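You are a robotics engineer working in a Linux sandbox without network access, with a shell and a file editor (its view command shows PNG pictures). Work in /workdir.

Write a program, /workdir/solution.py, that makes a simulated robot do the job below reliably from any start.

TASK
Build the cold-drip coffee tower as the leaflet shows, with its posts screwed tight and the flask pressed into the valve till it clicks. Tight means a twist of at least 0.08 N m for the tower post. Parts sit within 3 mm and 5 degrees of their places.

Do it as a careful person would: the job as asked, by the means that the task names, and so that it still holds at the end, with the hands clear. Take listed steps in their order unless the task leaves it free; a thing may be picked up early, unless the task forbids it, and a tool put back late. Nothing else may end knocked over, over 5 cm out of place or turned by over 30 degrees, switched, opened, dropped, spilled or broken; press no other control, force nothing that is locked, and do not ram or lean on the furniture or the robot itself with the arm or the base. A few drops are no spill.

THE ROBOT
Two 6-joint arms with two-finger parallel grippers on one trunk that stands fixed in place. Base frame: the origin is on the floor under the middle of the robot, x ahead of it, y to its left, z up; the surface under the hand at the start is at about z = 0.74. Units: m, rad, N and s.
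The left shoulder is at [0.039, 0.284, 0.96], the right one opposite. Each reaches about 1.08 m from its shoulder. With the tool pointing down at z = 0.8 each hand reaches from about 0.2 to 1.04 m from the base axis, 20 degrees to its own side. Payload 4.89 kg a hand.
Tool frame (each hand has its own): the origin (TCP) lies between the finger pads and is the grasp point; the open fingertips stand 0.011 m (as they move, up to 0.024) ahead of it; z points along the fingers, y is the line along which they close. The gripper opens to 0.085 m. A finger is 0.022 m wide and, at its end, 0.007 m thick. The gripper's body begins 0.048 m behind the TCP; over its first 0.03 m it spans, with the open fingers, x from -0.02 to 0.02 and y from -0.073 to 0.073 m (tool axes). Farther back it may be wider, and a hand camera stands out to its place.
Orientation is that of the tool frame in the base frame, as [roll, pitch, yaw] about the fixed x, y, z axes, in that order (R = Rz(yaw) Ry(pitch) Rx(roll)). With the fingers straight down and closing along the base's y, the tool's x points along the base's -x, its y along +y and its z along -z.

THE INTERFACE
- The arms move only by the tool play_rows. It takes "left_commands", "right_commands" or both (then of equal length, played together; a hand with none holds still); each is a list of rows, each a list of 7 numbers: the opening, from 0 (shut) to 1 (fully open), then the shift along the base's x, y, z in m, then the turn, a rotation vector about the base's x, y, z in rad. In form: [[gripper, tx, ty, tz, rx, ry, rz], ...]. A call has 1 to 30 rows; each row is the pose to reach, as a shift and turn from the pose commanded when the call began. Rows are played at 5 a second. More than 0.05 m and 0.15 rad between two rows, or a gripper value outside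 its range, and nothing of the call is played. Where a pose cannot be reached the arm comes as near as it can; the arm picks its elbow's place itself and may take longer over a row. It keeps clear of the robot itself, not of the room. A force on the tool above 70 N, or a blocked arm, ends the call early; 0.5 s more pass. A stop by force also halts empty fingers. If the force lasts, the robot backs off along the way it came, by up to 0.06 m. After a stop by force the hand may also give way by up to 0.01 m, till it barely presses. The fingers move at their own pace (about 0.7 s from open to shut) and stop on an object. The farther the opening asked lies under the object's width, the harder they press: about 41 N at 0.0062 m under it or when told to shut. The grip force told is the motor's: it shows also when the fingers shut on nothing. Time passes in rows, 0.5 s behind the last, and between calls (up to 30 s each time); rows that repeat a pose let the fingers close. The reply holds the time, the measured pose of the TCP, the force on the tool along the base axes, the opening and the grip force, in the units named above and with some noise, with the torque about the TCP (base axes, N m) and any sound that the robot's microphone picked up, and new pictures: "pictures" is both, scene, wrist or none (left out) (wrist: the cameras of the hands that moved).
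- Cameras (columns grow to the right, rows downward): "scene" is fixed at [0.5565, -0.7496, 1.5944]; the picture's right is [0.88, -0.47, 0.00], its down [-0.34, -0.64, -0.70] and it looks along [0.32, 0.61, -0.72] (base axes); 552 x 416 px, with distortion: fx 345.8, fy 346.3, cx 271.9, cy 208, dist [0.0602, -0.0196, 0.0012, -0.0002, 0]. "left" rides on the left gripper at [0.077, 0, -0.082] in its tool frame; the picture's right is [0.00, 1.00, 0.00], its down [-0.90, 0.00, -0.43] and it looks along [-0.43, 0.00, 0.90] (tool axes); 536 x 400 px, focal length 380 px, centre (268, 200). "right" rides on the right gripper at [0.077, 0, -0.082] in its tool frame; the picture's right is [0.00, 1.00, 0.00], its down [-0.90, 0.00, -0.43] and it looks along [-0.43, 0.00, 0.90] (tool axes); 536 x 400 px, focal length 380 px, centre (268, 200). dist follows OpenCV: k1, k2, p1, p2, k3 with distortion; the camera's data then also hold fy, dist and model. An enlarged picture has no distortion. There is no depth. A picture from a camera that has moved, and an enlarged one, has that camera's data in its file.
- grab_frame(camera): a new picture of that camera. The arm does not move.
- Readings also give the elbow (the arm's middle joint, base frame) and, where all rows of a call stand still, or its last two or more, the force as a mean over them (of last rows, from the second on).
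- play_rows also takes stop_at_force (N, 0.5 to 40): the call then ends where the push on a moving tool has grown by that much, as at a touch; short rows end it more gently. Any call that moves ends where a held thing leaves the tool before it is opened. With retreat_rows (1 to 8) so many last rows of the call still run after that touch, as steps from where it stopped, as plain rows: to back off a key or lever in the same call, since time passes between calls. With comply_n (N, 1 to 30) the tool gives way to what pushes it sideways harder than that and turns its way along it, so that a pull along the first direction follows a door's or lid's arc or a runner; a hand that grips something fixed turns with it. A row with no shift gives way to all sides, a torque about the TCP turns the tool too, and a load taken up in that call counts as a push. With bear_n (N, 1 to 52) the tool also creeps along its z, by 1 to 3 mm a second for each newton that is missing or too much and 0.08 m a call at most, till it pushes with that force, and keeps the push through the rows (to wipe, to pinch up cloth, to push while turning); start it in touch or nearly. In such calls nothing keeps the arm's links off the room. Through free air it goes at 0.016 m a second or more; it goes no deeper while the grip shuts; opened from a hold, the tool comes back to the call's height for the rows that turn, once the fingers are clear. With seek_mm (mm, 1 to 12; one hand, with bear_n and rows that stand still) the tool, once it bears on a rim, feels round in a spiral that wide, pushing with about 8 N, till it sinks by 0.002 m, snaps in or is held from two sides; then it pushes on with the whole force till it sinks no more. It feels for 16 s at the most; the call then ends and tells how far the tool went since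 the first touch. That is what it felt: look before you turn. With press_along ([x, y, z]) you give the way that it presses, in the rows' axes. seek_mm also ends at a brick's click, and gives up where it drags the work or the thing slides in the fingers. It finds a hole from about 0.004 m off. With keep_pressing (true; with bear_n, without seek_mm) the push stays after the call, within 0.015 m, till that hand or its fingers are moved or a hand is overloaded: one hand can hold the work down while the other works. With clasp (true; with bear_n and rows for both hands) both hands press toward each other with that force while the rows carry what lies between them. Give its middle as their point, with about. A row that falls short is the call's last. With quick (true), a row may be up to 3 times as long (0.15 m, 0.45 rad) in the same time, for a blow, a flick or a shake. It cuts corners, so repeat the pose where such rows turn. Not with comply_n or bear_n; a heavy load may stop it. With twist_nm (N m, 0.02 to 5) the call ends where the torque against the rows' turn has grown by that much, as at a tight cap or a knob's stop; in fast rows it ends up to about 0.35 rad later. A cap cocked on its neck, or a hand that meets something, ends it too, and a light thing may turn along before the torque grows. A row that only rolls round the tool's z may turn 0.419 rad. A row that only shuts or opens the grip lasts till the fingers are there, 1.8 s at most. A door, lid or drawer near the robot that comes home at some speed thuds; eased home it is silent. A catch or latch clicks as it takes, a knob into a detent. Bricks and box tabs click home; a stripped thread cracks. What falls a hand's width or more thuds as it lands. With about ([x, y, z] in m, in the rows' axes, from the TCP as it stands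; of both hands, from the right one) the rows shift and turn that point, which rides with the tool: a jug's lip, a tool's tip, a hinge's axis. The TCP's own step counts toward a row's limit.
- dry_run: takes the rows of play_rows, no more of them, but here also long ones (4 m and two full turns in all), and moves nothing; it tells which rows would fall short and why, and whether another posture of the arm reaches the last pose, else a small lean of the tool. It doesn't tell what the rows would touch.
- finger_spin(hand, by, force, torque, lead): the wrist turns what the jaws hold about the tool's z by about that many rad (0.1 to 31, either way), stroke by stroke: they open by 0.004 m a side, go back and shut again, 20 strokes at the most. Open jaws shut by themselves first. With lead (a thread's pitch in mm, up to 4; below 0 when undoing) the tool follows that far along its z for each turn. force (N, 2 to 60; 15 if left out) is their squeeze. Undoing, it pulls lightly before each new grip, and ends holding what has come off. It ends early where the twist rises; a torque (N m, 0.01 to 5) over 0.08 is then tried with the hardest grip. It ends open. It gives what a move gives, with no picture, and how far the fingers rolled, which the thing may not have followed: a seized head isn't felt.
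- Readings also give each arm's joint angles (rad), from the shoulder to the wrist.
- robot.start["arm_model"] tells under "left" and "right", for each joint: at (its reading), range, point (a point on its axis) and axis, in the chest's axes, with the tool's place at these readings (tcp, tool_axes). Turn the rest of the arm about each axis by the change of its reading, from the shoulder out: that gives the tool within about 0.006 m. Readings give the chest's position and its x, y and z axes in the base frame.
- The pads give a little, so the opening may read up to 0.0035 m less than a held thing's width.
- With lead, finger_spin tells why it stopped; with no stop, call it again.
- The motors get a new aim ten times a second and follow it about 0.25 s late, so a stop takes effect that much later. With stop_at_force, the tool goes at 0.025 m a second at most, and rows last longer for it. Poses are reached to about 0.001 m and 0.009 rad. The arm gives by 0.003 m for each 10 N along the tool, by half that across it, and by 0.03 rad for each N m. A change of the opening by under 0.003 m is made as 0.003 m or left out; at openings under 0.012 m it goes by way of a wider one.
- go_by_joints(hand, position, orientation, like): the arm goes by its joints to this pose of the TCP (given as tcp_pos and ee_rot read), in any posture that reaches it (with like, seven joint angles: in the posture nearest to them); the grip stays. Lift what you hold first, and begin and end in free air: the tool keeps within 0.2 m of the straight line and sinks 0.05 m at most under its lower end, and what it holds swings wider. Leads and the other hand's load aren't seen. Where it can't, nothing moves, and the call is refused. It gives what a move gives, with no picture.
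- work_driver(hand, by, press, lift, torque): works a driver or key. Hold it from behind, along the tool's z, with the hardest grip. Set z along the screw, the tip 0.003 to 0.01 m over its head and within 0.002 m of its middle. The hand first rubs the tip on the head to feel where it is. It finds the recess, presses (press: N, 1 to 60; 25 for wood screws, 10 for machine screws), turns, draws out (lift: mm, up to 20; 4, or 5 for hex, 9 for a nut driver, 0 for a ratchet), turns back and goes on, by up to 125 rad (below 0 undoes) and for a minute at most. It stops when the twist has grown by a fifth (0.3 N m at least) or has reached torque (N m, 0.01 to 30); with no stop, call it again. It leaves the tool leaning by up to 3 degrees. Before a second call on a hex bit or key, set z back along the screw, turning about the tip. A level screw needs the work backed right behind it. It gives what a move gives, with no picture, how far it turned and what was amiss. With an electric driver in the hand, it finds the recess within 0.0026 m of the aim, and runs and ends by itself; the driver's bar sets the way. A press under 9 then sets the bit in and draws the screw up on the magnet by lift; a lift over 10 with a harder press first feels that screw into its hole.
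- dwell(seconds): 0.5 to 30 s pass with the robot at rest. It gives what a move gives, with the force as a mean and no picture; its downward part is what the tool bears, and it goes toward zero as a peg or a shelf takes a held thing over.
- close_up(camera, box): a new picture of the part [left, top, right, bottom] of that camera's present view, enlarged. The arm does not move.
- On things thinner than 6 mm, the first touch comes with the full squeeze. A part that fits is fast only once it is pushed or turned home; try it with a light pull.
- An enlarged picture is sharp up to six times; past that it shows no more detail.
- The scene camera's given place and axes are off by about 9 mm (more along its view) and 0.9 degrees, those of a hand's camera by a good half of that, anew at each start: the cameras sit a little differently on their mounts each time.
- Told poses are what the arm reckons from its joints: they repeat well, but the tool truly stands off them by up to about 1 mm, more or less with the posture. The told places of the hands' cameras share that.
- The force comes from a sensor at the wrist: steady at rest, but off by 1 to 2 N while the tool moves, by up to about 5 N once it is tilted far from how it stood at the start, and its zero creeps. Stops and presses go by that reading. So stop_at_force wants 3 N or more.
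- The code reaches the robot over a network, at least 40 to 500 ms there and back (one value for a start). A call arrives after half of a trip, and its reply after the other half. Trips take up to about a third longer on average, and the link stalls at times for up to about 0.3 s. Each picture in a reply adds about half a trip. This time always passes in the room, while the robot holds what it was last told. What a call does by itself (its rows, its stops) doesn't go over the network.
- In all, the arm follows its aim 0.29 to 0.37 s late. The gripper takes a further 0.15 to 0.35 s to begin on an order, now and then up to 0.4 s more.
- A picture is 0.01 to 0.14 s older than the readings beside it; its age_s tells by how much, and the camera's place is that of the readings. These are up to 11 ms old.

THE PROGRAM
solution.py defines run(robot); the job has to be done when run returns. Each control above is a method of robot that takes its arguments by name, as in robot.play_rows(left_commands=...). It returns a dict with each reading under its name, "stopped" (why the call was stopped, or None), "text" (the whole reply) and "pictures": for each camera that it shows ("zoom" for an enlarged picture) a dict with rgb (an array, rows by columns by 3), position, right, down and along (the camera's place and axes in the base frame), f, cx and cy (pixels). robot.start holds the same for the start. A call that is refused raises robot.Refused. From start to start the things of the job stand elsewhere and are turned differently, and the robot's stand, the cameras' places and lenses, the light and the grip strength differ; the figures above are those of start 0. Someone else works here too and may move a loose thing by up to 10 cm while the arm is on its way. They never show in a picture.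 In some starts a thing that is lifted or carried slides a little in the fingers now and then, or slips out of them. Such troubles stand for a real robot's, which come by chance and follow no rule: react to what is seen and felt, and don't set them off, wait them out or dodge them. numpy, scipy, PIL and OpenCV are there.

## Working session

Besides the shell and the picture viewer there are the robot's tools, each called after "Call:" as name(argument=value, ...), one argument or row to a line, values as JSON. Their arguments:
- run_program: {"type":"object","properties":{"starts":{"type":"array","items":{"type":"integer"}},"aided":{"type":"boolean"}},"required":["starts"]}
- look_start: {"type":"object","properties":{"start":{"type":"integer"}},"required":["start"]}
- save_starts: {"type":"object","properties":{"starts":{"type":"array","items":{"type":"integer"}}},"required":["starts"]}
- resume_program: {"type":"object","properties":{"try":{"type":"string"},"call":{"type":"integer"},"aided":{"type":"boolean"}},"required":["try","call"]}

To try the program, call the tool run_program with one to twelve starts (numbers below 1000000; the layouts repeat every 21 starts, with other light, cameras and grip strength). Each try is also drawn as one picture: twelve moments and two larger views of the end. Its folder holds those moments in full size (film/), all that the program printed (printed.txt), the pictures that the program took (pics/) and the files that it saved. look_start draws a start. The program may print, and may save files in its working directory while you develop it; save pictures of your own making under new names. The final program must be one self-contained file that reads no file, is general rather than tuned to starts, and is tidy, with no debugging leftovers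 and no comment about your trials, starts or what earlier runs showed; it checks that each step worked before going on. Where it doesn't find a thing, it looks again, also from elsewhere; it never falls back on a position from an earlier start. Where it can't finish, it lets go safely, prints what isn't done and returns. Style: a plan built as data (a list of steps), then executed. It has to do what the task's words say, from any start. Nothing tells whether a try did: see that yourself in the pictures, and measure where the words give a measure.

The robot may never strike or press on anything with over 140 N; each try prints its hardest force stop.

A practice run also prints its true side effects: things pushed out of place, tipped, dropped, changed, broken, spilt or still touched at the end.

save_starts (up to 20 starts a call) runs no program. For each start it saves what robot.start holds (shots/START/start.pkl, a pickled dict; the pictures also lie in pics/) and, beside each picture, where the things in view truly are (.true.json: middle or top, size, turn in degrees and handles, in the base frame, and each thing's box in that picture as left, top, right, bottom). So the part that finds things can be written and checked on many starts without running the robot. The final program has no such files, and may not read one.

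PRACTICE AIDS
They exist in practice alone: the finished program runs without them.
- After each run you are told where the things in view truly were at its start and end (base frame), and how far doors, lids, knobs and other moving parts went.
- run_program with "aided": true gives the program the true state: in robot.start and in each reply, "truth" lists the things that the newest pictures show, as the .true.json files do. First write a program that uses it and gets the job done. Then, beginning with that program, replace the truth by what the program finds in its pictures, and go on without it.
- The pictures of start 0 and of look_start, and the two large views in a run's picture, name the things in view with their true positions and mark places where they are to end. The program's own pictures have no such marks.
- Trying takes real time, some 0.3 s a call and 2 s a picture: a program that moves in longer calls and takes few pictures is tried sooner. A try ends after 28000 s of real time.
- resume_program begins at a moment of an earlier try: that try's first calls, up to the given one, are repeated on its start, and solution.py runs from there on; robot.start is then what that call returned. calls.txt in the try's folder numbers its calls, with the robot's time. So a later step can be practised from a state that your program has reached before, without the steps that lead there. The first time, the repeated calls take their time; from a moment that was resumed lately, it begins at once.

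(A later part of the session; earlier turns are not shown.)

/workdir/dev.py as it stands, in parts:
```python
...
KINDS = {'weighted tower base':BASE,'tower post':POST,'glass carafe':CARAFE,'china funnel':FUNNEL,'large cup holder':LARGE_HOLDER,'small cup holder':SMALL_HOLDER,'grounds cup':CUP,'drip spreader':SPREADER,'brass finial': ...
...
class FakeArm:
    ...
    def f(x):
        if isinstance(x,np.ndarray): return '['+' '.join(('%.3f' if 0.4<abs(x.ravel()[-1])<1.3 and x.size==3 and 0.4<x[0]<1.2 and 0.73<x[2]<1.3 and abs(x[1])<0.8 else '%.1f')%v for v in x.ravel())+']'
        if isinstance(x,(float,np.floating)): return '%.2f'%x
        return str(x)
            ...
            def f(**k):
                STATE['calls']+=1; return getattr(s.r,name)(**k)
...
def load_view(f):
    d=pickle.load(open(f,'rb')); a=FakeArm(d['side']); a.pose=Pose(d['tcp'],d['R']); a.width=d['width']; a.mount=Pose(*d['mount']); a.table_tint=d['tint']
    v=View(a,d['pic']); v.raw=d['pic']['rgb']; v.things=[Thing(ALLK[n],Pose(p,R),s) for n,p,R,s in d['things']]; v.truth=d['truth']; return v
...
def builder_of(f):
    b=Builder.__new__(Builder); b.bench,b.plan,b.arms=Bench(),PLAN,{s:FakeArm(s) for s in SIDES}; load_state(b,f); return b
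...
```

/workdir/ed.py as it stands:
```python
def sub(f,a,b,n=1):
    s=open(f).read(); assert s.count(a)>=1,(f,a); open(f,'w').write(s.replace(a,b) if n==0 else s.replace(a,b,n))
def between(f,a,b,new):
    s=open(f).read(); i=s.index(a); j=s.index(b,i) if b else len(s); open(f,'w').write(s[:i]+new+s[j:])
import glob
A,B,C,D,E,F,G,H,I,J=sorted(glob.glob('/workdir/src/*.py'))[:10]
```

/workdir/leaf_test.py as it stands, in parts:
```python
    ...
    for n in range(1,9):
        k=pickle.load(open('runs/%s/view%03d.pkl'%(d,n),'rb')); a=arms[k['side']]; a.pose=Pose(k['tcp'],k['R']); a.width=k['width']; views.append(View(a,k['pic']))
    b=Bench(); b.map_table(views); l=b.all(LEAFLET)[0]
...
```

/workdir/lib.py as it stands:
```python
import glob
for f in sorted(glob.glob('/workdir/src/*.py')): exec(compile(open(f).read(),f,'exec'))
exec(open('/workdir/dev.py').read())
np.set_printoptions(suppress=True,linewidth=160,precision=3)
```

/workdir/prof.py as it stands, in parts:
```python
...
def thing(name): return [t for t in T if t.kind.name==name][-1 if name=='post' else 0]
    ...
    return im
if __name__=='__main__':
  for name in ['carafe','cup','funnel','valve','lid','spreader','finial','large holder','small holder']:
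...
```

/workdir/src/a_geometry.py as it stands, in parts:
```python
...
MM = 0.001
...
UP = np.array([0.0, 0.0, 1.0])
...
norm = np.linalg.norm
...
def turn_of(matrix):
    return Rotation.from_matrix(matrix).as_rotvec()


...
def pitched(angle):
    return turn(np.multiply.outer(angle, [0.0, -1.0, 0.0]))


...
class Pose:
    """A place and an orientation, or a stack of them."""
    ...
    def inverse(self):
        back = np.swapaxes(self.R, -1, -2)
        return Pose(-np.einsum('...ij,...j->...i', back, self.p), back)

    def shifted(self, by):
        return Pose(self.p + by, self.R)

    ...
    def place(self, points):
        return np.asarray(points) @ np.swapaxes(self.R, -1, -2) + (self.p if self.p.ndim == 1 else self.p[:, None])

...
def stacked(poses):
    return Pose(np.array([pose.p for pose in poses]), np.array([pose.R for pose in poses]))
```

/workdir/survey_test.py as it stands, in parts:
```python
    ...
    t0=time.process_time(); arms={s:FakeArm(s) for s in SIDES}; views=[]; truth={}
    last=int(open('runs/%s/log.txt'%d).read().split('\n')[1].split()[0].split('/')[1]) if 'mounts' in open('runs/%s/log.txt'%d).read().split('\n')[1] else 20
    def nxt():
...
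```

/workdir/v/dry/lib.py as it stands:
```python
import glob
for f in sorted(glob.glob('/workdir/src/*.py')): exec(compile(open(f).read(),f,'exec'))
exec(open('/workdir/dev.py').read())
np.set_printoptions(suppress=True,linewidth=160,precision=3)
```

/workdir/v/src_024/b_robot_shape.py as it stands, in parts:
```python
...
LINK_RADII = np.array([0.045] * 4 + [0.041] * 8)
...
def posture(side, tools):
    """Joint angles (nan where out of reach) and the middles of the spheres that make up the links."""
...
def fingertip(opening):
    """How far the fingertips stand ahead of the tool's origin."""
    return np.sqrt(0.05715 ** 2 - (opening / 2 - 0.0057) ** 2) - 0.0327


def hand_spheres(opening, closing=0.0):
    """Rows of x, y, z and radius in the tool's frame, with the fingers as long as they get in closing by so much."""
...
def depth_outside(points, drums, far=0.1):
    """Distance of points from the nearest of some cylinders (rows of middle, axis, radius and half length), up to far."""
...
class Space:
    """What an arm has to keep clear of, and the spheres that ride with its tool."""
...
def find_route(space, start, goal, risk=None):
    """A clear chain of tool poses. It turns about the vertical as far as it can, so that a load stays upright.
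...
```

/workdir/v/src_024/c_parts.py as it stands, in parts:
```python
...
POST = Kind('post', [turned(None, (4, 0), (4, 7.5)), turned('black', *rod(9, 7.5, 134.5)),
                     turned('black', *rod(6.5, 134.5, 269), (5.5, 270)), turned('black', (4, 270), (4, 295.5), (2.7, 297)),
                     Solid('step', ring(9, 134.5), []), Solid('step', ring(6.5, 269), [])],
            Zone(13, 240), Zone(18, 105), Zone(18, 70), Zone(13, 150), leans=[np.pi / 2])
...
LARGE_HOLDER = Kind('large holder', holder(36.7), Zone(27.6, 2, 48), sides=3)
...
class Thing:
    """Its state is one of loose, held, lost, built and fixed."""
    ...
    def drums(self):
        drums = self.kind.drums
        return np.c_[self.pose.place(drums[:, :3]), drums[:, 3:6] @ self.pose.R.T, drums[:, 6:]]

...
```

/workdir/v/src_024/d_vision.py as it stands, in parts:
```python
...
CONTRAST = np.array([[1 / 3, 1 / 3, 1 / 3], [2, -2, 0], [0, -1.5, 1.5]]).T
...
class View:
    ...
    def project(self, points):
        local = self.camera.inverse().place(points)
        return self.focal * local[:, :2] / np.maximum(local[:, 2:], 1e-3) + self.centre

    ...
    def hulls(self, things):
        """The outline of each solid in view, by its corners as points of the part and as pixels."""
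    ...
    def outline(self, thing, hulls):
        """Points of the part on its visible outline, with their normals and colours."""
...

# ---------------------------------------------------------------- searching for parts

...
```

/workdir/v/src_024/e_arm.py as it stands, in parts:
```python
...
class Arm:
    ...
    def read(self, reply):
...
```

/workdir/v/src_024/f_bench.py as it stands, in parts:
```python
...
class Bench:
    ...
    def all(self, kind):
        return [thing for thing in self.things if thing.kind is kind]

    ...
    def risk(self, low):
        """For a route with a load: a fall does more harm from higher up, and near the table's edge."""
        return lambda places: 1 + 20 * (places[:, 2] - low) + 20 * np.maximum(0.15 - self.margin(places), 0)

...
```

```bash
cd /workdir; export OMP_NUM_THREADS=1; cat > v/r.py <<'E'
exec(open('lib.py').read())
b=builder_of(glob.glob('runs/024_start13/state10_217.pkl')[0]); v=load_view('runs/024_start13/view052.pkl'); w=load_view('runs/024_start13/view053.pkl')
b.bench.things=v.things; h=[t for t in v.things if t.kind is LARGE_HOLDER][0]; hold=v.tool.inverse()@h.pose
sph=hand_spheres(0.028); n=len(sph); skin=hold.place(h.kind.skin); sph=np.vstack([sph,np.c_[skin,np.full(len(skin),.004)]]); sp=Space('right',b.bench.drums(),sph)
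start=v.tool.shifted(0.032*UP); path=find_route(sp,start,w.tool,b.bench.risk(start.p[2])); J,L=posture('right',path)
D=b.bench.drums()
for i in range(0,len(path.p),2):
    P=path[i].place(sph[:,:3]); d=depth_outside(P,D)-sph[:,3]; dl=depth_outside(L[i],D)-LINK_RADII
    full=depth_outside((path[i]@hold).place(h.kind.points),D).min()
    print(i,path.p[i],J[i].round(2),'hand %.0f(%d) load %.0f/%.0f link %.0f(%d)'%(d[:n].min()/MM,d[:n].argmin(),d[n:].min()/MM,full/MM,dl.min()/MM,dl.argmin()))
print(np.degrees(turn_of(w.tool.R@v.tool.R.T)))
E
python3 v/r.py
```

```text
0 [0.702 0.093 0.8  ] [0.61 0.93 1.23 2.42 1.92 0.91] hand 15(33) load 31/34 link 14(4)
2 [0.706 0.103 0.821] [0.62 0.92 1.18 2.36 1.92 0.92] hand 23(33) load 47/49 link 22(4)
4 [0.709 0.108 0.844] [0.62 0.91 1.15 2.31 1.92 0.92] hand 30(33) load 57/60 link 24(4)
6 [0.711 0.107 0.867] [0.62 0.88 1.13 2.27 1.92 0.92] hand 29(33) load 54/58 link 26(4)
8 [0.713 0.106 0.891] [0.62 0.86 1.11 2.23 1.92 0.91] hand 28(33) load 52/55 link 32(4)
10 [0.715 0.106 0.914] [0.62 0.84 1.09 2.18 1.92 0.91] hand 27(33) load 50/53 link 44(4)
12 [0.717 0.105 0.937] [0.61 0.82 1.06 2.14 1.92 0.9 ] hand 26(33) load 50/53 link 55(0)
14 [0.719 0.104 0.961] [0.61 0.8  1.03 2.09 1.92 0.9 ] hand 26(33) load 48/51 link 55(0)
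16 [0.721 0.103 0.984] [0.61 0.79 0.99 2.04 1.91 0.89] hand 28(33) load 46/49 link 55(0)
18 [0.723 0.102 1.008] [0.6  0.78 0.95 1.99 1.91 0.89] hand 34(34) load 44/47 link 55(0)
20 [0.724 0.096 1.028] [0.6  0.76 0.93 1.96 1.91 0.88] hand 34(32) load 38/41 link 55(0)
22 [0.725 0.089 1.048] [0.59 0.74 0.91 1.92 1.91 0.87] hand 37(30) load 33/36 link 55(0)
24 [0.726 0.082 1.069] [0.58 0.73 0.88 1.88 1.91 0.87] hand 45(30) load 30/33 link 55(0)
26 [0.727 0.075 1.089] [0.57 0.72 0.85 1.84 1.91 0.86] hand 58(25) load 26/30 link 55(0)
28 [0.727 0.062 1.106] [0.56 0.69 0.86 1.83 1.9  0.84] hand 60(25) load 25/29 link 55(0)
30 [0.728 0.042 1.118] [0.54 0.65 0.89 1.83 1.89 0.82] hand 61(0) load 33/37 link 55(0)
32 [0.728 0.022 1.131] [0.51 0.61 0.92 1.83 1.89 0.79] hand 61(0) load 46/50 link 55(0)
34 [0.729 0.    1.13 ] [0.48 0.57 1.   1.88 1.87 0.74] hand 61(0) load 46/48 link 55(0)
36 [ 0.73  -0.022  1.129] [0.45 0.53 1.06 1.92 1.85 0.69] hand 61(0) load 47/47 link 55(0)
38 [ 0.731 -0.044  1.127] [0.42 0.5  1.12 1.96 1.84 0.64] hand 58(21) load 42/46 link 55(0)
40 [ 0.732 -0.066  1.126] [0.39 0.47 1.18 1.99 1.82 0.59] hand 56(36) load 41/45 link 55(0)
[0.134 0.259 5.753]
```

```bash
cd /workdir; export OMP_NUM_THREADS=1; cat >> v/r.py <<'E'
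print('posts',[t.pose.p for t in b.bench.all(POST)])
for T in (load_view('runs/024_start13/view051.pkl').tool,v.tool,start,path[3],path[6]):
    J,L=posture('right',stacked([T])); print(T.p,(depth_outside(L[0],D)-LINK_RADII)/MM)
    print('    ',L[0][[0,1,4,5,6]].tolist().__repr__()[:0],*[x.round(3) for x in L[0][[0,1,4,5,6]]])
E
python3 v/r.py | tail -11; grep -n "^2[12][0-9] " runs/024_start13/calls.txt | head -3; sed -n 218,227p runs/024_start13/calls.txt | cut -c1-150; ls runs/024_start13/pics | tail -3
```

```text
posts [array([ 0.639, -0.109,  0.757]), array([0.67 , 0.016, 0.757]), array([ 0.763, -0.073,  0.757])]
[0.671 0.104 0.84 ] [55.   55.   55.   55.   36.86 59.   59.   59.   59.   59.   59.   59.  ]
      [ 0.543 -0.045  1.061] [ 0.506 -0.073  1.089] [ 0.59  -0.041  1.036] [ 0.563 -0.005  1.036] [0.533 0.035 1.036]
[0.702 0.093 0.768] [37.186 55.    55.    55.    14.016 39.057 59.    59.    59.    59.    59.    59.   ]
      [ 0.57  -0.053  0.991] [ 0.534 -0.078  1.024] [ 0.615 -0.052  0.963] [ 0.589 -0.015  0.963] [0.561 0.026 0.963]
[0.702 0.093 0.8  ] [37.575 55.    55.    55.    14.016 39.057 59.    59.    59.    59.    59.    59.   ]
      [ 0.569 -0.054  1.021] [ 0.532 -0.08   1.052] [ 0.615 -0.052  0.995] [ 0.589 -0.015  0.995] [0.561 0.026 0.995]
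[0.708 0.108 0.832] [44.709 55.    55.    55.    23.341 27.955 58.301 59.    59.    59.    59.    59.   ]
      [ 0.575 -0.041  1.05 ] [ 0.536 -0.069  1.077] [ 0.623 -0.037  1.027] [ 0.597 -0.     1.027] [0.567 0.04  1.027]
[0.711 0.107 0.867] [46.88  55.    55.    55.    26.068 28.923 58.312 59.    59.    59.    59.    59.   ]
      [ 0.576 -0.043  1.082] [ 0.536 -0.072  1.106] [ 0.625 -0.038  1.062] [ 0.599 -0.002  1.062] [0.57  0.039 1.062]
210:210 750.6 s play_rows
211:211 751.9 s play_rows
212:212 754.0 s play_rows
218 768.9 s play_rows
219 769.8 s play_rows
220 771.1 s play_rows
221 775.1 s play_rows
222 776.6 s play_rows
223 777.5 s play_rows
224 779.5 s play_rows
225 784.6 s play_rows
226 785.6 s play_rows
227 788.0 s play_rows
888_left.png
890_left.json
890_left.png
```

```bash
cd /workdir; for f in runs/02[234]_start*/log.txt; do grep -H -B4 "SLID" $f | grep -E "SLID|true-est|hold was" | sed -E 's/runs\///; s/\/log.txt//; s/(base|post|caraf|funne|large|cup|sprea|small|finia|valve|flask) \[[^]]*\] t[0-9]+ ?/&/g' | cut -c1-190; done | head -70
```

```text
022_start0-81/27     true-est *post [ 1.3 -0.6 -0.5] t0
022_start0-84/28     true-est *post [ 0.8  0.3 -0.4] t1
022_start0-84/28   hold was 0.69 scan 2:0.62 3:0.60 5:0.60 12:0.46 16:0.48 20:0.41 24:0.45 26:0.38
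022_start0:84/28   SLID [-0.0 0.0 -1.6] [0.0 0.0 0.0]
022_start0-95/29     true-est *post [0.6 0.6 0.4] t1
022_start0-95/29   hold was 0.69 scan -2:0.46 -2:0.46 8:0.33 12:0.37 16:0.30 20:0.25 22:0.31 27:0.33
022_start0:95/29   SLID [-0.0 0.0 1.8] [0.0 0.0 0.0]
022_start0-230/54     true-est *large [-0.1  0.7 -4.7] t4 funne [-1.  -1.1 -1. ] t0
022_start0-230/54   hold was 0.82 scan -0:0.23 5:0.52 8:0.32 12:0.33 16:0.38 20:0.36 24:0.32 28:0.31
022_start0:230/54   SLID [0.2 -0.0 -3.5] [0.0 -4.0 0.0]
022_start0-233/55     true-est *large [ 0.1  0.4 -5.1] t4 funne [-1.  -1.1 -1. ] t0
022_start0-233/55   hold was 0.82 scan -0:0.21 4:0.28 8:0.48 12:0.40 16:0.48 20:0.45 24:0.46 28:0.44
022_start0:233/55   SLID [0.4 -0.1 -4.0] [0.0 -4.5 0.0]
022_start1-99/30     true-est *post [ 0.2 -0.6  0.5] t1
022_start1-104/31     true-est *post [-0.8  0.1 -1.4] t1
022_start1-104/31   hold was 0.75 scan 2:0.59 2:0.63 7:0.63 11:0.48 15:0.47 20:0.44 21:0.46 26:0.41
022_start1:104/31   SLID [-0.0 0.0 -1.6] [0.0 -0.0 0.0]
022_start1-283/61     true-est *large [-1.2  0.2 -4.3] t8
022_start1-283/61   hold was 0.90 scan -0:0.23 4:0.26 8:0.33 12:0.28 16:0.23 20:0.27 24:0.27 28:0.27
022_start1:283/61   SLID [0.8 -1.2 -6.7] [-0.0 -7.5 -0.0]
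022_start1-286/62     true-est *large [-0.8  0.  -2.7] t5
022_start1-286/62   hold was 0.90 scan -1:0.12 3:0.36 7:0.34 12:0.32 16:0.30 20:0.30 24:0.28 28:0.26
022_start1:286/62   SLID [-0.7 0.0 -3.5] [0.0 -4.6 0.0]
022_start2-240/55     true-est base [-4.7 -2.6  0. ] t0 post [-3.7 -1.9  0. ] t0 post [-4. -2.  0.] t0 post [-4.3 -1.9  0. ] t0 *large [-0.6 -0.3 -0.5] t0 caraf [-3.7 -2.6  0. ] t0 funne [-4
022_start2-240/55   hold was 0.50 scan 0:0.61 3:0.10 8:0.07 12:0.11 16:0.12 20:0.09 24:0.12 29:0.14
022_start2:240/55   SLID [0.2 0.2 -0.3] [0.0 1.1 0.0]
023_start2-365/77     true-est base [ 0.8 -2.7  0. ] t0 post [ 1.1 -1.7  0. ] t0 post [-0.7 -1.8  0. ] t0 post [ 1.  -3.7  0. ] t0 large [ 1.1 -2.1  0.5] t0 small [-0.2 -2.3  0. ] t0 funne [
023_start2-370/78     true-est base [ 0.8 -2.7  0. ] t0 post [ 1.1 -1.7  0. ] t0 post [-0.7 -1.8  0. ] t0 post [ 1.  -3.7  0. ] t0 large [ 1.1 -2.1  0.5] t0 small [-0.2 -2.3  0. ] t0 funne [
023_start2-370/78   hold was 0.64 scan 1:0.28 3:0.66 3:0.66 10:0.21 20:0.27 20:0.23 22:0.18 33:0.43
023_start2:370/78   SLID [-0.0 0.0 -2.9] [0.0 -0.0 0.0]
023_start4-316/63     true-est *sprea [-0.9 -0.4  0.6] t2
023_start4-316/63   hold was 0.89 scan 0:0.49 4:0.53 4:0.52 4:0.54 16:0.30 22:0.22 23:0.27 28:0.27
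023_start4:316/63   SLID [-1.7 -0.4 0.2] [0.0 2.2 0.0]
023_start5-475/92     true-est *flask [ 1.  -0.1  1. ] t1
023_start5-475/92   hold was 0.72 scan -4:0.52 7:0.47 11:0.54 11:0.54 11:0.54 18:0.38 18:0.37 25:0.28
023_start5:475/92   SLID [-0.0 0.0 4.0] [0.0 -0.0 0.0]
023_start7-175/44     true-est *caraf [ 0.8 -0.5  0.1] t0
023_start7-175/44   hold was 0.59 scan 0:0.40 0:0.38 9:0.18 11:0.21 16:0.26 21:0.20 25:0.19 26:0.19
023_start7:175/44   SLID [2.1 6.4 -0.7] [-0.0 -4.2 -0.0]
023_start7-329/52     true-est caraf [ 0.6 -0.3  3. ] t5 *funne [-0.3 -1.9  0.4] t3
023_start7-329/52   hold was 0.91 scan 0:0.46 3:0.12 7:0.18 12:0.15 16:0.14 21:0.15 24:0.15 28:0.12
023_start7:329/52   SLID [-0.4 -1.2 0.8] [0.0 3.8 0.0]
024_start10-177/43     true-est *caraf [ 0.  -0.2  0.5] t0
024_start10-177/43   hold was 0.56 scan 0:0.42 0:0.42 9:0.23 11:0.24 16:0.30 19:0.19 24:0.21 27:0.19
024_start10:177/43   SLID [-0.8 8.2 1.7] [-0.0 -5.7 -0.0]
024_start11-238/54     true-est *large [ 0.  -0.7 -1.2] t2
024_start11-238/54   hold was 0.69 scan 1:0.35 2:0.36 8:0.20 12:0.22 16:0.23 20:0.29 24:0.20 28:0.25
024_start11:238/54   SLID [0.6 -1.5 -2.4] [0.0 -2.0 0.0]
024_start12-227/53     true-est *large [ 1.2 -0.5 -0. ] t0
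024_start12-227/53   hold was 0.72 scan -0:0.66 4:0.17 8:0.18 12:0.19 16:0.18 20:0.21 24:0.19 28:0.18
024_start12:227/53   SLID [1.2 -0.5 -0.7] [0.0 -0.2 0.0]
024_start12-354/74     true-est *finia [-0.7 -0.2  0.2] t0
024_start12-354/74   hold was 0.82 scan 0:0.59 1:0.54 7:0.36 13:0.18 16:0.34 21:0.44 21:0.43 28:0.25
024_start12:354/74   SLID [-1.7 -1.1 2.4] [-0.0 -0.1 -0.0]
024_start12-420/85     true-est *flask [-0.5 -1.8 -1.8] t66
024_start12-423/86     true-est *flask [-0.7  1.3 -3.2] t2
024_start12-423/86   hold was 0.40 scan -0:0.28 6:0.24 6:0.24 15:0.35 16:0.37 21:0.27 22:0.26 23:0.29
024_start12:423/86   SLID [0.0 0.0 -15.9] [-0.0 0.0 -0.0]
024_start13-241/54     true-est base [49.3 -9.7 79. ] t11 post [23.7 -5.4 69. ] t11 post [21.7 -4.8 70. ] t11 post [21.5 -3.8 90. ] t11 *large [-0.2 -0.  -3.4] t2 caraf [40.3 -8.7 78. ] t11 
024_start13-241/54   hold was 0.87 scan 2:0.46 3:0.42 8:0.53 12:0.51 16:0.55 20:0.52 24:0.52 28:0.50
024_start13:241/54   SLID [0.7 -0.2 -2.9] [0.0 -2.4 0.0]
024_start4-294/66     true-est *sprea [-0.2 -0.1 -0. ] t0
024_start4-297/67     true-est *sprea [ 0.2 -0.5  0.3] t0
024_start4-297/67   hold was 0.72 scan 2:0.73 2:0.75 2:0.73 13:0.30 13:0.26 18:0.33 24:0.23 28:0.34
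024_start4:297/67   SLID [-0.0 -0.0 -1.7] [0.0 0.0 0.0]
024_start6-435/86     true-est *flask [ 1.4  0.9 -1.8] t66
024_start6-438/87     true-est *flask [ 1.2 -0.2 -2.8] t1
024_start6-438/87   hold was 0.46 scan 2:0.31 4:0.31 9:0.26 13:0.30 18:0.35 21:0.40 21:0.41 23:0.31
024_start6:438/87   SLID [0.0 -0.0 -21.3] [-0.0 -0.0 -0.0]
024_start8-58/22     true-est *sprea [ 0.1  0.  -0. ] t0
```

```bash
cd /workdir; grep -h -B3 -A14 "TROUBLE" runs/024_start{4,11}/log.txt | grep -v -E "lower|stands|width" | cut -c1-170; grep -h "confirm" runs/024_start*/log.txt | awk '{k=$3; for(i=1;i<=NF;i++) if($i=="merit") m=$(i+1); a[k]=a[k]" "m} END{for(k in a) print k,a[k]}'
```

```text
219/50 take large holder left tilt 25.00 under
221/51 locate large holder [0.2 -0.8 -0.0] tilt 0.00 0.91 0.91 merit 0.91
225/51 TROUBLE the fingers did not close on the large holder 
226/51 == step 10 slide the large holder down the posts t 827.20 cpu 68 MB 293
236/56 found again large holder [0.617 0.178 0.747] tilt 0.00 moved 0.30
236/56     true-est [19.1 0.5 -0.5] true tilt 0
236/56 take large holder right tilt 25.00 under
239/57 locate large holder [-0.3 -0.1 -0.0] tilt 0.00 0.96 0.96 merit 0.96
243/58     true-est *large [ 0.9  0.  -0. ] t0
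246/59     true-est *large [ 0.8 -0.2  0.2] t0
246/59   hold was 0.99 scan -0:0.99 4:0.44 8:0.55 12:0.53 16:0.53 20:0.54 24:0.56 28:0.56
246/59   swung 0.99
246/59   tower [0.0 0.0] 0.00 support 0.00 0
246/59   bearer [0.0 0.0] merit 0.00 0
--
291/62     true-est *sprea [-0.1  0.6 -0. ] t0
292/62 TROUBLE the spreader slipped out of the fingers 
292/62 == step 12 lay the spreader in the cup t 1041.70 cpu 79 MB 281
302/67 found again spreader [0.727 -0.266 0.762] tilt 0.00 moved 0.28
302/67     true-est [-0.3 -0.1 -0.0] true tilt 0
302/67 take spreader right tilt 12.00 over
305/68 locate spreader [-0.4 -0.2 0.0] tilt 0.00 1.00 1.00 merit 1.00
309/69     true-est *sprea [-0.3  0.3 -0. ] t0
312/70     true-est *sprea [-0.5  0.7 -0.5] t0
312/70   hold was 0.93 scan 0:0.96 0:0.96 0:0.96 0:0.96 0:0.96 9:0.30 15:0.24 20:0.26
312/70   tower [0.0 -0.2] 0.10 support 0.68 295
312/70   bearer [-0.3 0.2] merit 0.52 79
--
419/89     true-est *valve [ 0.6  0.2 -0. ] t0
420/89 TROUBLE the valve slipped out of the fingers 
420/89 == step 17 put the valve in the small holder t 1365.90 cpu 97 MB 281
430/94 found again valve [0.869 -0.198 0.766] tilt 0.00 moved 0.41
430/94     true-est [-0.0 0.3 -0.0] true tilt 0
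430/94 take valve right tilt 25.00 over
432/95 locate valve [-0.2 -0.3 -0.0] tilt 0.00 0.99 0.99 merit 0.99
436/96     true-est *valve [-0.  -0.3 -0. ] t0
439/97     true-est *valve [ 0.3 -0.2 -0. ] t0
439/97   hold was 0.76 scan 0:0.71 0:0.70 7:0.38 13:0.40 13:0.38 18:0.45 19:0.40 27:0.39
439/97   tower [0.4 -0.8] -0.17 support 0.94 157
439/97   bearer [0.2 -0.2] merit 0.90 48
finial  0.60 0.87 0.82 0.69 0.90 0.65 0.98 0.76 0.73 0.94 0.69 0.79 0.61 0.82 0.88 0.69 0.65 0.85
funnel  0.99 0.92 0.98 0.98 0.90 0.81 0.87
small  1.00 0.91 0.97 1.00 0.97 1.00
flask  0.45 0.35 0.68 0.68 0.29 0.72 0.55 0.54
lid  0.97 0.94 0.94 0.99 0.97 0.94
spreader  0.93 0.93 0.85 0.96 0.94 0.91
large  1.00 1.00 0.34 0.13 0.18 0.12 0.24 1.00 1.00 1.00 1.00
cup  0.66 0.60 0.63 0.66 0.64 0.57
valve  0.79 0.84 0.84 0.85 0.90 0.90
post  0.92 0.83 0.88 0.91 0.87 0.95 0.88 0.80 0.87 0.91 0.81 0.90 0.85 0.86 0.84 0.96 0.90 0.90 0.86 0.86 0.85 0.95 0.87 0.93
carafe  0.47 0.50 0.54 0.51 0.54 0.53 0.44
```

```bash
cd /workdir; for s in 6 12; do sed -n '/== step 18/,/== step 19/p' runs/024_start$s/log.txt | cut -c1-170 | grep -v press | head -24; done; rm -f v/a.png; python3 - <<'E'
import cv2,glob,numpy as np
fs=[sorted(glob.glob('runs/024_start6/fit0%d*'%k))[0] for k in (85,86,87)]+[sorted(glob.glob('runs/024_start12/fit0%d*'%k))[0] for k in (84,85,86)]
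ims=[cv2.imread(f) for f in fs]
cv2.imwrite('v/a.png',np.vstack([np.hstack(ims[:3]),np.hstack(ims[3:6])]))
E
```

```text
429/84 take flask right tilt 25.00 over
431/85 locate flask [-0.3 -1.1 -0.0] tilt 65.00 0.64 0.34 merit 0.64
434/85   width 47.90 force [0.7 0.2 -0.1]
435/86     true-est *flask [ 1.4  0.9 -1.8] t66
435/86   stands 0.46 [1.0 -0.1 -0.9] 0.46 0.34 0.33 0.36 0.38
438/87     true-est *flask [ 1.2 -0.2 -2.8] t1
438/87   hold was 0.46 scan 2:0.31 4:0.31 9:0.26 13:0.30 18:0.35 21:0.40 21:0.41 23:0.31
438/87   SLID [0.0 -0.0 -21.3] [-0.0 -0.0 -0.0]
440/88     true-est *flask [ 1.1  0.5 17.8] t1
440/88   hold was 0.46 scan -0:0.41 0:0.42 4:0.26 6:0.28 15:0.19 17:0.19 22:0.18 24:0.17
440/88   tower [0.5 0.5] 0.02 support 0.35 85
440/88   bearer [0.0 0.0] merit 0.00 0
444/88   lower False [-0.6 -0.2 40.0] push [-0.2 0.4 1.3]
446/88   lower False [-0.4 -0.5 7.8] push [0.4 0.0 1.2]
448/88   lower False [-0.0 -0.6 -4.8] push [0.3 -0.8 1.2]
477/89 confirm flask [-0.7 0.2 0.0] merit 0.29 0.13 171
479/90   tower [-0.4 -0.3] -0.10 support 0.64 436
479/90 confirm flask [-0.2 1.8 0.0] merit 0.72 0.66 147
479/90 == step 19 put the lid on the flask t 1312.60 cpu 95 MB 300
414/83 take flask right tilt 25.00 over
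416/84 locate flask [0.2 0.8 0.0] tilt 65.00 0.54 0.29 merit 0.54
419/84   width 48.00 force [-1.0 -0.2 0.4]
420/85     true-est *flask [-0.5 -1.8 -1.8] t66
420/85   stands 0.40 [1.2 -0.6 -1.0] 0.40 0.37 0.29 0.39 0.28
423/86     true-est *flask [-0.7  1.3 -3.2] t2
423/86   hold was 0.40 scan -0:0.28 6:0.24 6:0.24 15:0.35 16:0.37 21:0.27 22:0.26 23:0.29
423/86   SLID [0.0 0.0 -15.9] [-0.0 0.0 -0.0]
425/87     true-est *flask [-0.9  0.9 12.7] t1
425/87   hold was 0.40 scan -0:0.35 5:0.31 7:0.29 7:0.29 12:0.24 18:0.16 22:0.17 22:0.18
425/87   tower [-0.2 1.6] -0.39 support 0.54 87
425/87   bearer [0.0 0.0] merit 0.00 0
429/87   lower False [-0.4 0.2 41.0] push [-0.0 0.1 0.9]
431/87   lower False [-0.3 0.4 7.2] push [0.0 -0.0 0.8]
433/87   lower True [-0.0 -0.7 6.0] push [0.9 0.2 3.5]
469/88     true-est large [ 0.6 -1.8  0.5] t0 cup [ 0.4 -2.4  0. ] t0
469/88 confirm flask [-0.4 -0.9 0.0] merit 0.35 0.18 174
471/89     true-est large [ 0.6 -1.8  0.5] t0 cup [ 0.4 -2.4  0. ] t0
471/89   tower [0.2 -0.7] 0.31 support 0.64 434
471/89 confirm flask [0.6 -1.0 0.0] merit 0.68 0.62 143
471/89 == step 19 put the lid on the flask t 1469.40 cpu 90 MB 288
```

View /workdir/v/a.png

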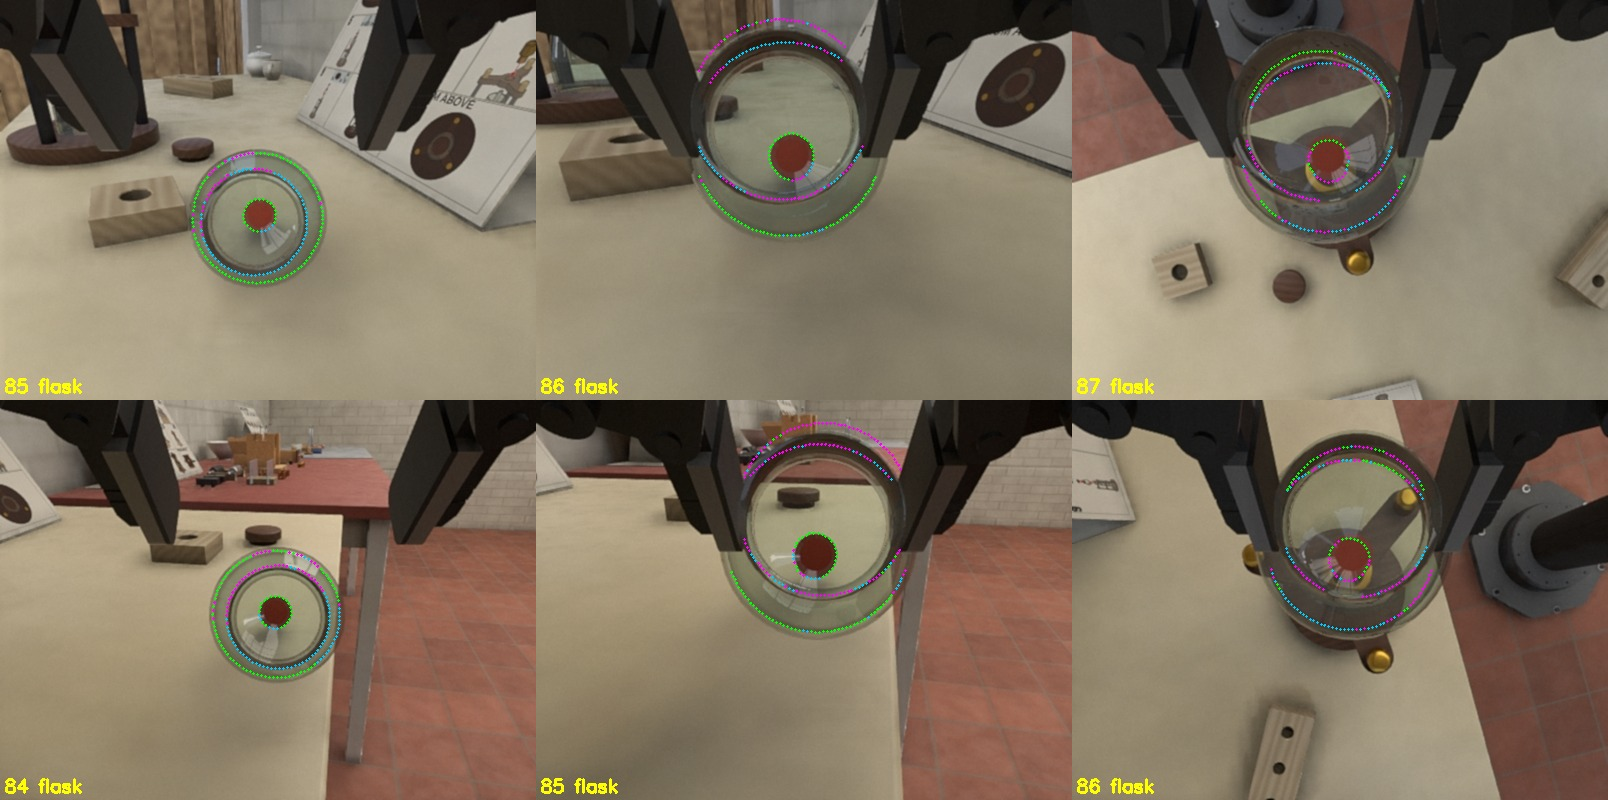

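```bash
cd /workdir; export OMP_NUM_THREADS=1; cat > hold_test.py <<'E'
exec(open('lib.py').read())
import sys,re
class Imprint:
    def __init__(self, view, thing):
        marks = list(view.outline(thing, view.hulls([thing])))
        self.points, self.normals = (np.vstack([mark[k] for mark in marks]) for k in (0, 1))
        self.first = self.profiles(view, stacked([view.tool.inverse() @ thing.pose]))[0]

    def profiles(self, view, holds):
        spots = view.project((view.tool @ holds).place(self.points).reshape(-1, 3)).reshape(len(holds.p), -1, 1, 2)
        grid = (spots + np.arange(-7, 8)[:, None] * self.normals[:, None]).astype(np.float32)
        tones = np.log(view.rgb + 20) @ np.float32(CONTRAST)
        strips = np.array([cv2.remap(tones, part, None, cv2.INTER_LINEAR, borderMode=cv2.BORDER_REPLICATE) for part in grid])
        steps = np.sqrt(norm(strips[:, :, 2:] - strips[:, :, :-2], axis=-1))
        steps -= steps.mean(2, keepdims=True)
        steps /= norm(steps, axis=2, keepdims=True) + SOFT
        return steps.reshape(len(grid), -1)

    def match(self, view, holds):
        now = self.profiles(view, holds)
        return now @ self.first / (norm(now, axis=1) * norm(self.first) + 1e-9)
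SOFT=0.2
def pairs(d):
    L=open(d+'/log.txt').read().split('\n'); ref=None
    for l in L:
        m=re.match(r'\d+/(\d+) +(\S+)',l)
        if not m: continue
        if m[2]=='take': grip=l.split('take ')[1]
        if m[2]=='stands': ref=int(m[1])
        if m[2]=='hold' and ref: yield ref,int(m[1]),grip
def held(v): return [t for t in v.things if t.state=='held'][0]
def truth(v,t):
    c=[x for x in v.truth or [] if KINDS.get(x['name']) is t.kind]
    if not c: return None
    x=min(c,key=lambda x:norm(x['centre']-t.middle)); return v.tool.inverse().place(np.array(x['centre'])),x['tilt']
if __name__=='__main__':
  for d in sys.argv[1:]:
    for a,b,grip in pairs(d):
        A,B=load_view(d+'/view%03d.pkl'%a),load_view(d+'/view%03d.pkl'%b); t=held(A); hold=A.tool.inverse()@t.pose
        ta,tb=truth(A,t),truth(B,held(B))
        if not ta or not tb: continue
        im=Imprint(A,t); down=-B.tool.R[2]; S=np.arange(-0.004,0.03,0.0005)
        sc=im.match(B,Pose(hold.p+S[:,None]*down,np.repeat(hold.R[None],len(S),0)))
        far=np.abs(S-S[sc.argmax()])>0.003; true=B.tool.R@(tb[0]-ta[0])/MM
        print(d[5:],a,b,'%-32s'%grip.replace(' tilt','').replace('.00',''),'n%3d'%len(im.points),'true',true.round(1),'t%d'%tb[1],'| zero %.2f best %.1f:%.2f other %.2f'%(sc[8],S[sc.argmax()]/MM,sc.max(),sc[far].max()),'***'*(norm(true)>1.9 or abs(S[sc.argmax()])>0.0014 or sc[8]<0.5))
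E
python3 hold_test.py runs/024_start* runs/023_start* runs/022_start* > v/hold.txt 2>&1; wc -l v/hold.txt; grep '\*\*\*' v/hold.txt | cut -c1-150; awk '!/\*\*\*/{k=$4; for(i=1;i<=NF;i++){ if($i=="zero") z=$(i+1); if($i=="other") o=$(i+1)}; if(!(k in mn)||z<mn[k]) mn[k]=z; if(o>mx[k]) mx[k]=o; if(!(k in md)||z-o<md[k]) md[k]=z-o; n[k]++} END{for(k in mn) print k,n[k],"min zero",mn[k],"max other",mx[k],"min gap",md[k]}' v/hold.txt
```

```text
5 v/hold.txt
    print(d[5:],a,b,'%-32s'%grip.replace(' tilt','').replace('.00',''),'n%3d'%len(im.points),'true',true.round(1),'t%d'%tb[1],'| zero %.2f best %.1f:%
 1 min zero  max other  min gap 0
45, 1 min zero  max other  min gap 0
sequence 1 min zero  max other  min gap 0
call 1 min zero  max other  min gap 0
```

```bash
cd /workdir; export OMP_NUM_THREADS=1; sed -i "s/'\*\*\*'\*(norm(true)>1.9 or abs(S\[sc.argmax()\])>0.0014 or sc\[8\]<0.5)/'***'*bool(norm(true)>1.9 or abs(S[sc.argmax()])>0.0014 or sc[8]<0.5)/" hold_test.py
python3 hold_test.py runs/024_start* runs/023_start* runs/022_start* > v/hold.txt 2>&1; wc -l v/hold.txt; grep '\*\*\*' v/hold.txt | cut -c1-150; awk '!/\*\*\*/{k=$4; for(i=1;i<=NF;i++){ if($i=="zero") z=$(i+1); if($i=="other") o=$(i+1)}; if(!(k in mn)||z<mn[k]) mn[k]=z; if(o>mx[k]) mx[k]=o; if(!(k in md)||z-o<md[k]) md[k]=z-o; n[k]++} END{for(k in mn) print k,n[k],"min zero",mn[k],"max other",mx[k],"min gap",md[k]}' v/hold.txt
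```

```text
282 v/hold.txt
024_start11 53 54 large holder left 25 under       n181 true [-0.2  0.1 -1.9] t2 | zero -0.14 best 2.0:0.46 other 0.05 ***
024_start11 53 55 large holder left 25 under       n181 true [ 0.5 -0.  -1.7] t0 | zero -0.06 best 2.0:0.39 other 0.05 ***
024_start11 100 101 flask right 25 over              n227 true [-0.9 -0.6 -1.1] t1 | zero 0.27 best -1.0:0.43 other 0.24 ***
024_start13 52 54 large holder right 25 under      n140 true [-0.3 -0.3 -4. ] t2 | zero -0.07 best 3.5:0.25 other 0.15 ***
024_start13 52 55 large holder right 25 under      n140 true [ 0.5  0.4 -3.4] t0 | zero -0.05 best 3.5:0.25 other 0.19 ***
024_start13 52 56 large holder right 25 under      n140 true [ 0.3  0.1 -4.3] t0 | zero -0.05 best 4.0:0.21 other 0.19 ***
024_start6 86 88 flask right 25 over              n237 true [ 0.4 -0.3 -0.3] t1 | zero 0.49 best 0.0:0.49 other 0.32 ***
024_start8 88 89 flask left 25 over               n210 true [-0.6 -1.9 -0.1] t2 | zero 0.22 best 0.5:0.24 other 0.18 ***
024_start8 88 90 flask left 25 over               n210 true [ 0.  -2.9  0.7] t2 | zero 0.24 best 0.5:0.24 other 0.18 ***
024_start8 88 91 flask left 25 over               n210 true [-0.4 -2.2  0.9] t2 | zero 0.25 best 0.0:0.25 other 0.14 ***
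023_start2 42 44 carafe right 0 under             n226 true [-1.5 -1.5  0.3] t0 | zero 0.58 best 0.0:0.58 other 0.16 ***
023_start2 47 48 funnel right 0 under             n101 true [-0.9 -1.8 -0.5] t1 | zero 0.80 best 0.0:0.80 other 0.13 ***
023_start2 47 49 funnel right 0 under             n101 true [-0.5 -2.3  0.4] t1 | zero 0.76 best 0.0:0.76 other 0.09 ***
023_start2 81 82 valve right 25 over              n 83 true [-0.1 -2.3  0.5] t0 | zero 0.83 best 0.0:0.83 other 0.41 ***
023_start4 61 63 spreader right 0 under           n 55 true [-0.1 -0.2  0.6] t2 | zero 0.51 best 4.0:0.64 other 0.51 ***
022_start0 27 29 post left 12 over                n 86 true [-1.4  0.6  0.8] t1 | zero 0.45 best -0.5:0.46 other 0.42 ***
022_start0 53 54 large holder left 25 under       n157 true [ 0.6  0.4 -5.3] t4 | zero -0.13 best 5.0:0.14 other 0.10 ***
022_start0 53 55 large holder left 25 under       n157 true [ 0.2  0.3 -9.9] t4 | zero 0.15 best 0.0:0.15 other 0.12 ***
022_start1 30 31 post left 25 over                n 62 true [-1.6  0.  -1.8] t1 | zero 0.62 best 0.5:0.66 other 0.44 ***
022_start1 30 32 post left 25 over                n 62 true [-1.2 -0.7 -1.6] t1 | zero 0.58 best 0.5:0.63 other 0.45 ***
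022_start1 36 37 post left 25 over                n 55 true [-2.   1.5  0.1] t0 | zero 0.81 best 0.0:0.81 other 0.47 ***
022_start1 60 61 large holder left 25 under       n126 true [-0.2  0.6 -4.9] t8 | zero 0.05 best -4.0:0.19 other 0.08 ***
022_start1 60 62 large holder left 25 under       n126 true [-0.8  0.9 -7.6] t5 | zero -0.08 best 5.5:0.13 other 0.10 ***
022_start2 42 43 carafe right 0 under             n183 true [-1.  -2.3  0.1] t0 | zero 0.68 best 0.0:0.68 other 0.19 ***
022_start2 42 44 carafe right 0 under             n183 true [-0.8 -2.4 -0.4] t0 | zero 0.62 best 0.0:0.62 other 0.07 ***
022_start2 42 45 carafe right 0 under             n183 true [-0.9 -1.9  0.1] t0 | zero 0.61 best 0.0:0.61 other 0.13 ***
022_start2 48 49 funnel right 0 under             n103 true [ 1.7 -2.3  0.8] t0 | zero 0.82 best 0.0:0.82 other 0.14 ***
022_start2 48 50 funnel right 0 under             n103 true [ 1.1 -1.7  0. ] t0 | zero 0.82 best 0.0:0.82 other 0.09 ***
022_start2 79 80 finial right 25 over             n 27 true [ 1.2 -1.5 -0.7] t0 | zero 0.83 best 0.0:0.83 other 0.17 ***
022_start2 91 92 valve right 25 over              n 83 true [-0.8 -2.6  0.2] t0 | zero 0.86 best 0.0:0.86 other 0.39 ***
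022_start2 96 97 flask right 65 over              n134 true [ 0.8 -1.7  1.2] t2 | zero 0.69 best 0.0:0.69 other 0.29 ***
funnel 35 min zero 0.55 max other 0.21 min gap 0.42
finial 41 min zero 0.71 max other 0.40 min gap 0.39
small 10 min zero 0.52 max other 0.41 min gap 0.22
flask 8 min zero 0.50 max other 0.39 min gap 0.11
lid 8 min zero 0.82 max other 0.32 min gap 0.56
spreader 15 min zero 0.73 max other 0.64 min gap 0.25
large 23 min zero 0.84 max other 0.10 min gap 0.77
cup 13 min zero 0.55 max other 0.33 min gap 0.33
valve 10 min zero 0.83 max other 0.52 min gap 0.4
post 55 min zero 0.57 max other 0.76 min gap 0.03
carafe 33 min zero 0.50 max other 0.31 min gap 0.33
```

```bash
cd /workdir; export OMP_NUM_THREADS=1; python3 - <<'E'
exec(open('ed.py').read())
between(D,"# ---------------------------------------------------------------- searching for parts","WAYS =",'''# ---------------------------------------------------------------- watching a part in the fingers

class Imprint:
    """The contrast across the outline of a part just taken. It stays the same as long as the part stays put."""

    def __init__(self, view, hold, kind):
        thing = Thing(kind, view.tool @ hold)
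        marks = list(view.outline(thing, view.hulls([thing])))
        points, normals = (np.vstack([mark[k] for mark in marks]) for k in (0, 1))
        self.points, self.normals = (values[::len(values) // 120 + 1] for values in (points, normals))
        self.first = self.profiles(view, stacked([hold]))[0]

    def profiles(self, view, holds):
        spots = view.project((view.tool @ holds).place(self.points).reshape(-1, 3)).reshape(len(holds.p), -1, 1, 2)
        tones = np.log(view.rgb + 20) @ np.float32(CONTRAST)
        for grid in np.float32(spots):
            grid = grid + np.float32(np.arange(-7, 8)[:, None] * self.normals[:, None])
            strips = cv2.remap(tones, grid, None, cv2.INTER_LINEAR, borderMode=cv2.BORDER_REPLICATE)
            steps = np.sqrt(norm(strips[:, 2:] - strips[:, :-2], axis=-1))
            steps -= steps.mean(1, keepdims=True)
            steps /= norm(steps, axis=1, keepdims=True) + 0.2
            yield steps.ravel() / (norm(steps) + 1e-9)

    def match(self, view, holds):
        return np.array([profile @ self.first for profile in self.profiles(view, holds)])

    def follow(self, view, hold):
        """How the part now sits in the fingers, after any slide and swing about the pads, and how well that matches."""
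        still = self.match(view, stacked([hold]))[0]
        if still > 0.7:
            return hold, still
        pads, random = (fingertip(view.width) - 0.008) * UP, np.random.default_rng(0)
        slides, angles = (grid.ravel() for grid in np.meshgrid(np.arange(0, 0.024, 0.0008), np.arange(-60, 61) * 0.005))
        holds = Pose(pads - slides[:, None] * view.tool.R[2] * [1, 0, 1], pitched(angles)) @ hold.shifted(-pads)
        for scale in (0.0008, 0.0005, 0.0003, 0.0002):
            best = holds[np.argsort(-self.match(view, holds) + self.doubt(hold, holds))[:6].repeat(50)]
            shifts, angles = (random.normal(0, scale, (300, 4)) * (np.arange(300) % 50 > 0)[:, None])[:, :3], None
            holds = Pose(pads + shifts * [1, 0, 1], pitched(10 * shifts[:, 1])) @ best.shifted(-pads)
        scores = self.match(view, holds)
        best = (scores - self.doubt(hold, holds)).argmax()
        return (holds[best], scores[best]) if scores[best] > still + 0.08 else (hold, still)

    def doubt(self, hold, holds):
        return 8 * norm(holds.place(self.points[::10]) - hold.place(self.points[::10]), axis=-1).mean(1)


# ---------------------------------------------------------------- searching for parts

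''')
sub(D,"self.first = self.profiles(view, stacked([hold]))[0]","self.first = next(self.profiles(view, stacked([hold])))")
sub(D,"shifts, angles = (random.normal(0, scale, (300, 4)) * (np.arange(300) % 50 > 0)[:, None])[:, :3], None","shifts = random.normal(0, scale, (300, 3)) * (np.arange(300) % 50 > 0)[:, None]")
between('hold_test.py','class Imprint','def pairs','')
between('hold_test.py',"        im=Imprint(A,t)",None,'''        im=Imprint(A,hold,t.kind); t0=time.time(); z=im.match(B,stacked([hold]))[0]; h,sc=im.follow(B,hold); true=B.tool.R@(tb[0]-ta[0])/MM
        if h is not hold or sc<0.5: print(d[5:],a,b,'%-30s'%grip.replace(' tilt','').replace('.00',''),'true',true.round(1),'t%d'%tb[1],'| zero %.2f best %.2f'%(z,sc),(B.tool.R@(h.place(t.kind.middle)-hold.place(t.kind.middle))/MM).round(1),'swing %.1f tilt %.1f'%(np.degrees(turn_of(h.R@hold.R.T)[1]),np.degrees((B.tool@h).tilt)),'%.1fs'%(time.time()-t0),flush=True)
''')
E
python3 hold_test.py runs/024_start* > v/h1.txt 2>&1 & python3 hold_test.py runs/023_start* runs/022_start* > v/h2.txt 2>&1; wait; cat v/h1.txt v/h2.txt | cut -c1-170
```

```text
024_start11 53 54 large holder left 25 under     true [-0.2  0.1 -1.9] t2 | zero -0.14 best 0.81 [-0.   0.1 -1.6] swing -1.9 tilt 2.1 0.7s
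024_start11 53 55 large holder left 25 under     true [ 0.5 -0.  -1.7] t0 | zero -0.05 best 0.81 [-0.1  0.1 -1.6] swing -1.8 tilt 0.1 0.7s
024_start11 100 101 flask right 25 over            true [-0.9 -0.6 -1.1] t1 | zero 0.27 best 0.56 [-0.2 -1.  -0.7] swing 0.0 tilt 0.3 0.8s
024_start12 85 87 flask right 25 over            true [-0.2  0.5  0.5] t1 | zero 0.50 best 0.50 [0. 0. 0.] swing 0.0 tilt 0.3 0.8s
024_start13 52 54 large holder right 25 under    true [-0.3 -0.3 -4. ] t2 | zero -0.05 best 0.79 [ 0.1 -0.  -2.9] swing -2.5 tilt 2.1 1.1s
024_start13 52 55 large holder right 25 under    true [ 0.5  0.4 -3.4] t0 | zero -0.05 best 0.82 [ 0.1 -0.  -3. ] swing -2.7 tilt 0.5 0.8s
024_start13 52 56 large holder right 25 under    true [ 0.3  0.1 -4.3] t0 | zero -0.03 best 0.87 [-0.  -0.  -3.2] swing -3.0 tilt 0.5 0.5s
024_start6 86 88 flask right 25 over            true [ 0.4 -0.3 -0.3] t1 | zero 0.49 best 0.49 [0. 0. 0.] swing 0.0 tilt 0.1 0.7s
024_start8 88 89 flask left 25 over             true [-0.6 -1.9 -0.1] t2 | zero 0.23 best 0.39 [ 0.  -1.5  0.2] swing 1.7 tilt 1.5 0.7s
024_start8 88 90 flask left 25 over             true [ 0.  -2.9  0.7] t2 | zero 0.23 best 0.40 [ 0.  -1.7  0.6] swing 1.8 tilt 1.6 0.8s
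024_start8 88 91 flask left 25 over             true [-0.4 -2.2  0.9] t2 | zero 0.24 best 0.41 [ 0.  -1.6  0.5] swing 1.8 tilt 1.6 1.2s
023_start4 61 63 spreader right 0 under         true [-0.1 -0.2  0.6] t2 | zero 0.51 best 0.76 [ 0.1  0.  -0.8] swing 3.4 tilt 3.8 0.7s
023_start7 47 52 funnel right 0 under           true [-0.3 -0.2  0.4] t3 | zero 0.54 best 0.89 [ 0.   0.1 -0.1] swing 2.8 tilt 2.2 0.5s
022_start0 27 29 post left 12 over              true [-1.4  0.6  0.8] t1 | zero 0.45 best 0.45 [0. 0. 0.] swing 0.0 tilt 1.0 0.6s
022_start0 53 54 large holder left 25 under     true [ 0.6  0.4 -5.3] t4 | zero -0.14 best 0.69 [-0.4  0.1 -3.5] swing -4.0 tilt 3.6 0.7s
022_start0 53 55 large holder left 25 under     true [ 0.2  0.3 -9.9] t4 | zero 0.14 best 0.55 [-0.7  0.2 -7.5] swing -8.5 tilt 4.0 0.6s
022_start1 30 32 post left 25 over              true [-1.2 -0.7 -1.6] t1 | zero 0.58 best 0.68 [-0.4 -0.2 -0.7] swing -0.2 tilt 0.8 0.5s
022_start1 60 61 large holder left 25 under     true [-0.2  0.6 -4.9] t8 | zero 0.06 best 0.69 [-0.1  0.2 -6.5] swing -7.7 tilt 7.7 0.5s
022_start1 60 62 large holder left 25 under     true [-0.8  0.9 -7.6] t5 | zero -0.06 best 0.69 [ -0.9   0.  -10.7] swing -12.2 tilt 4.6 0.5s
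```

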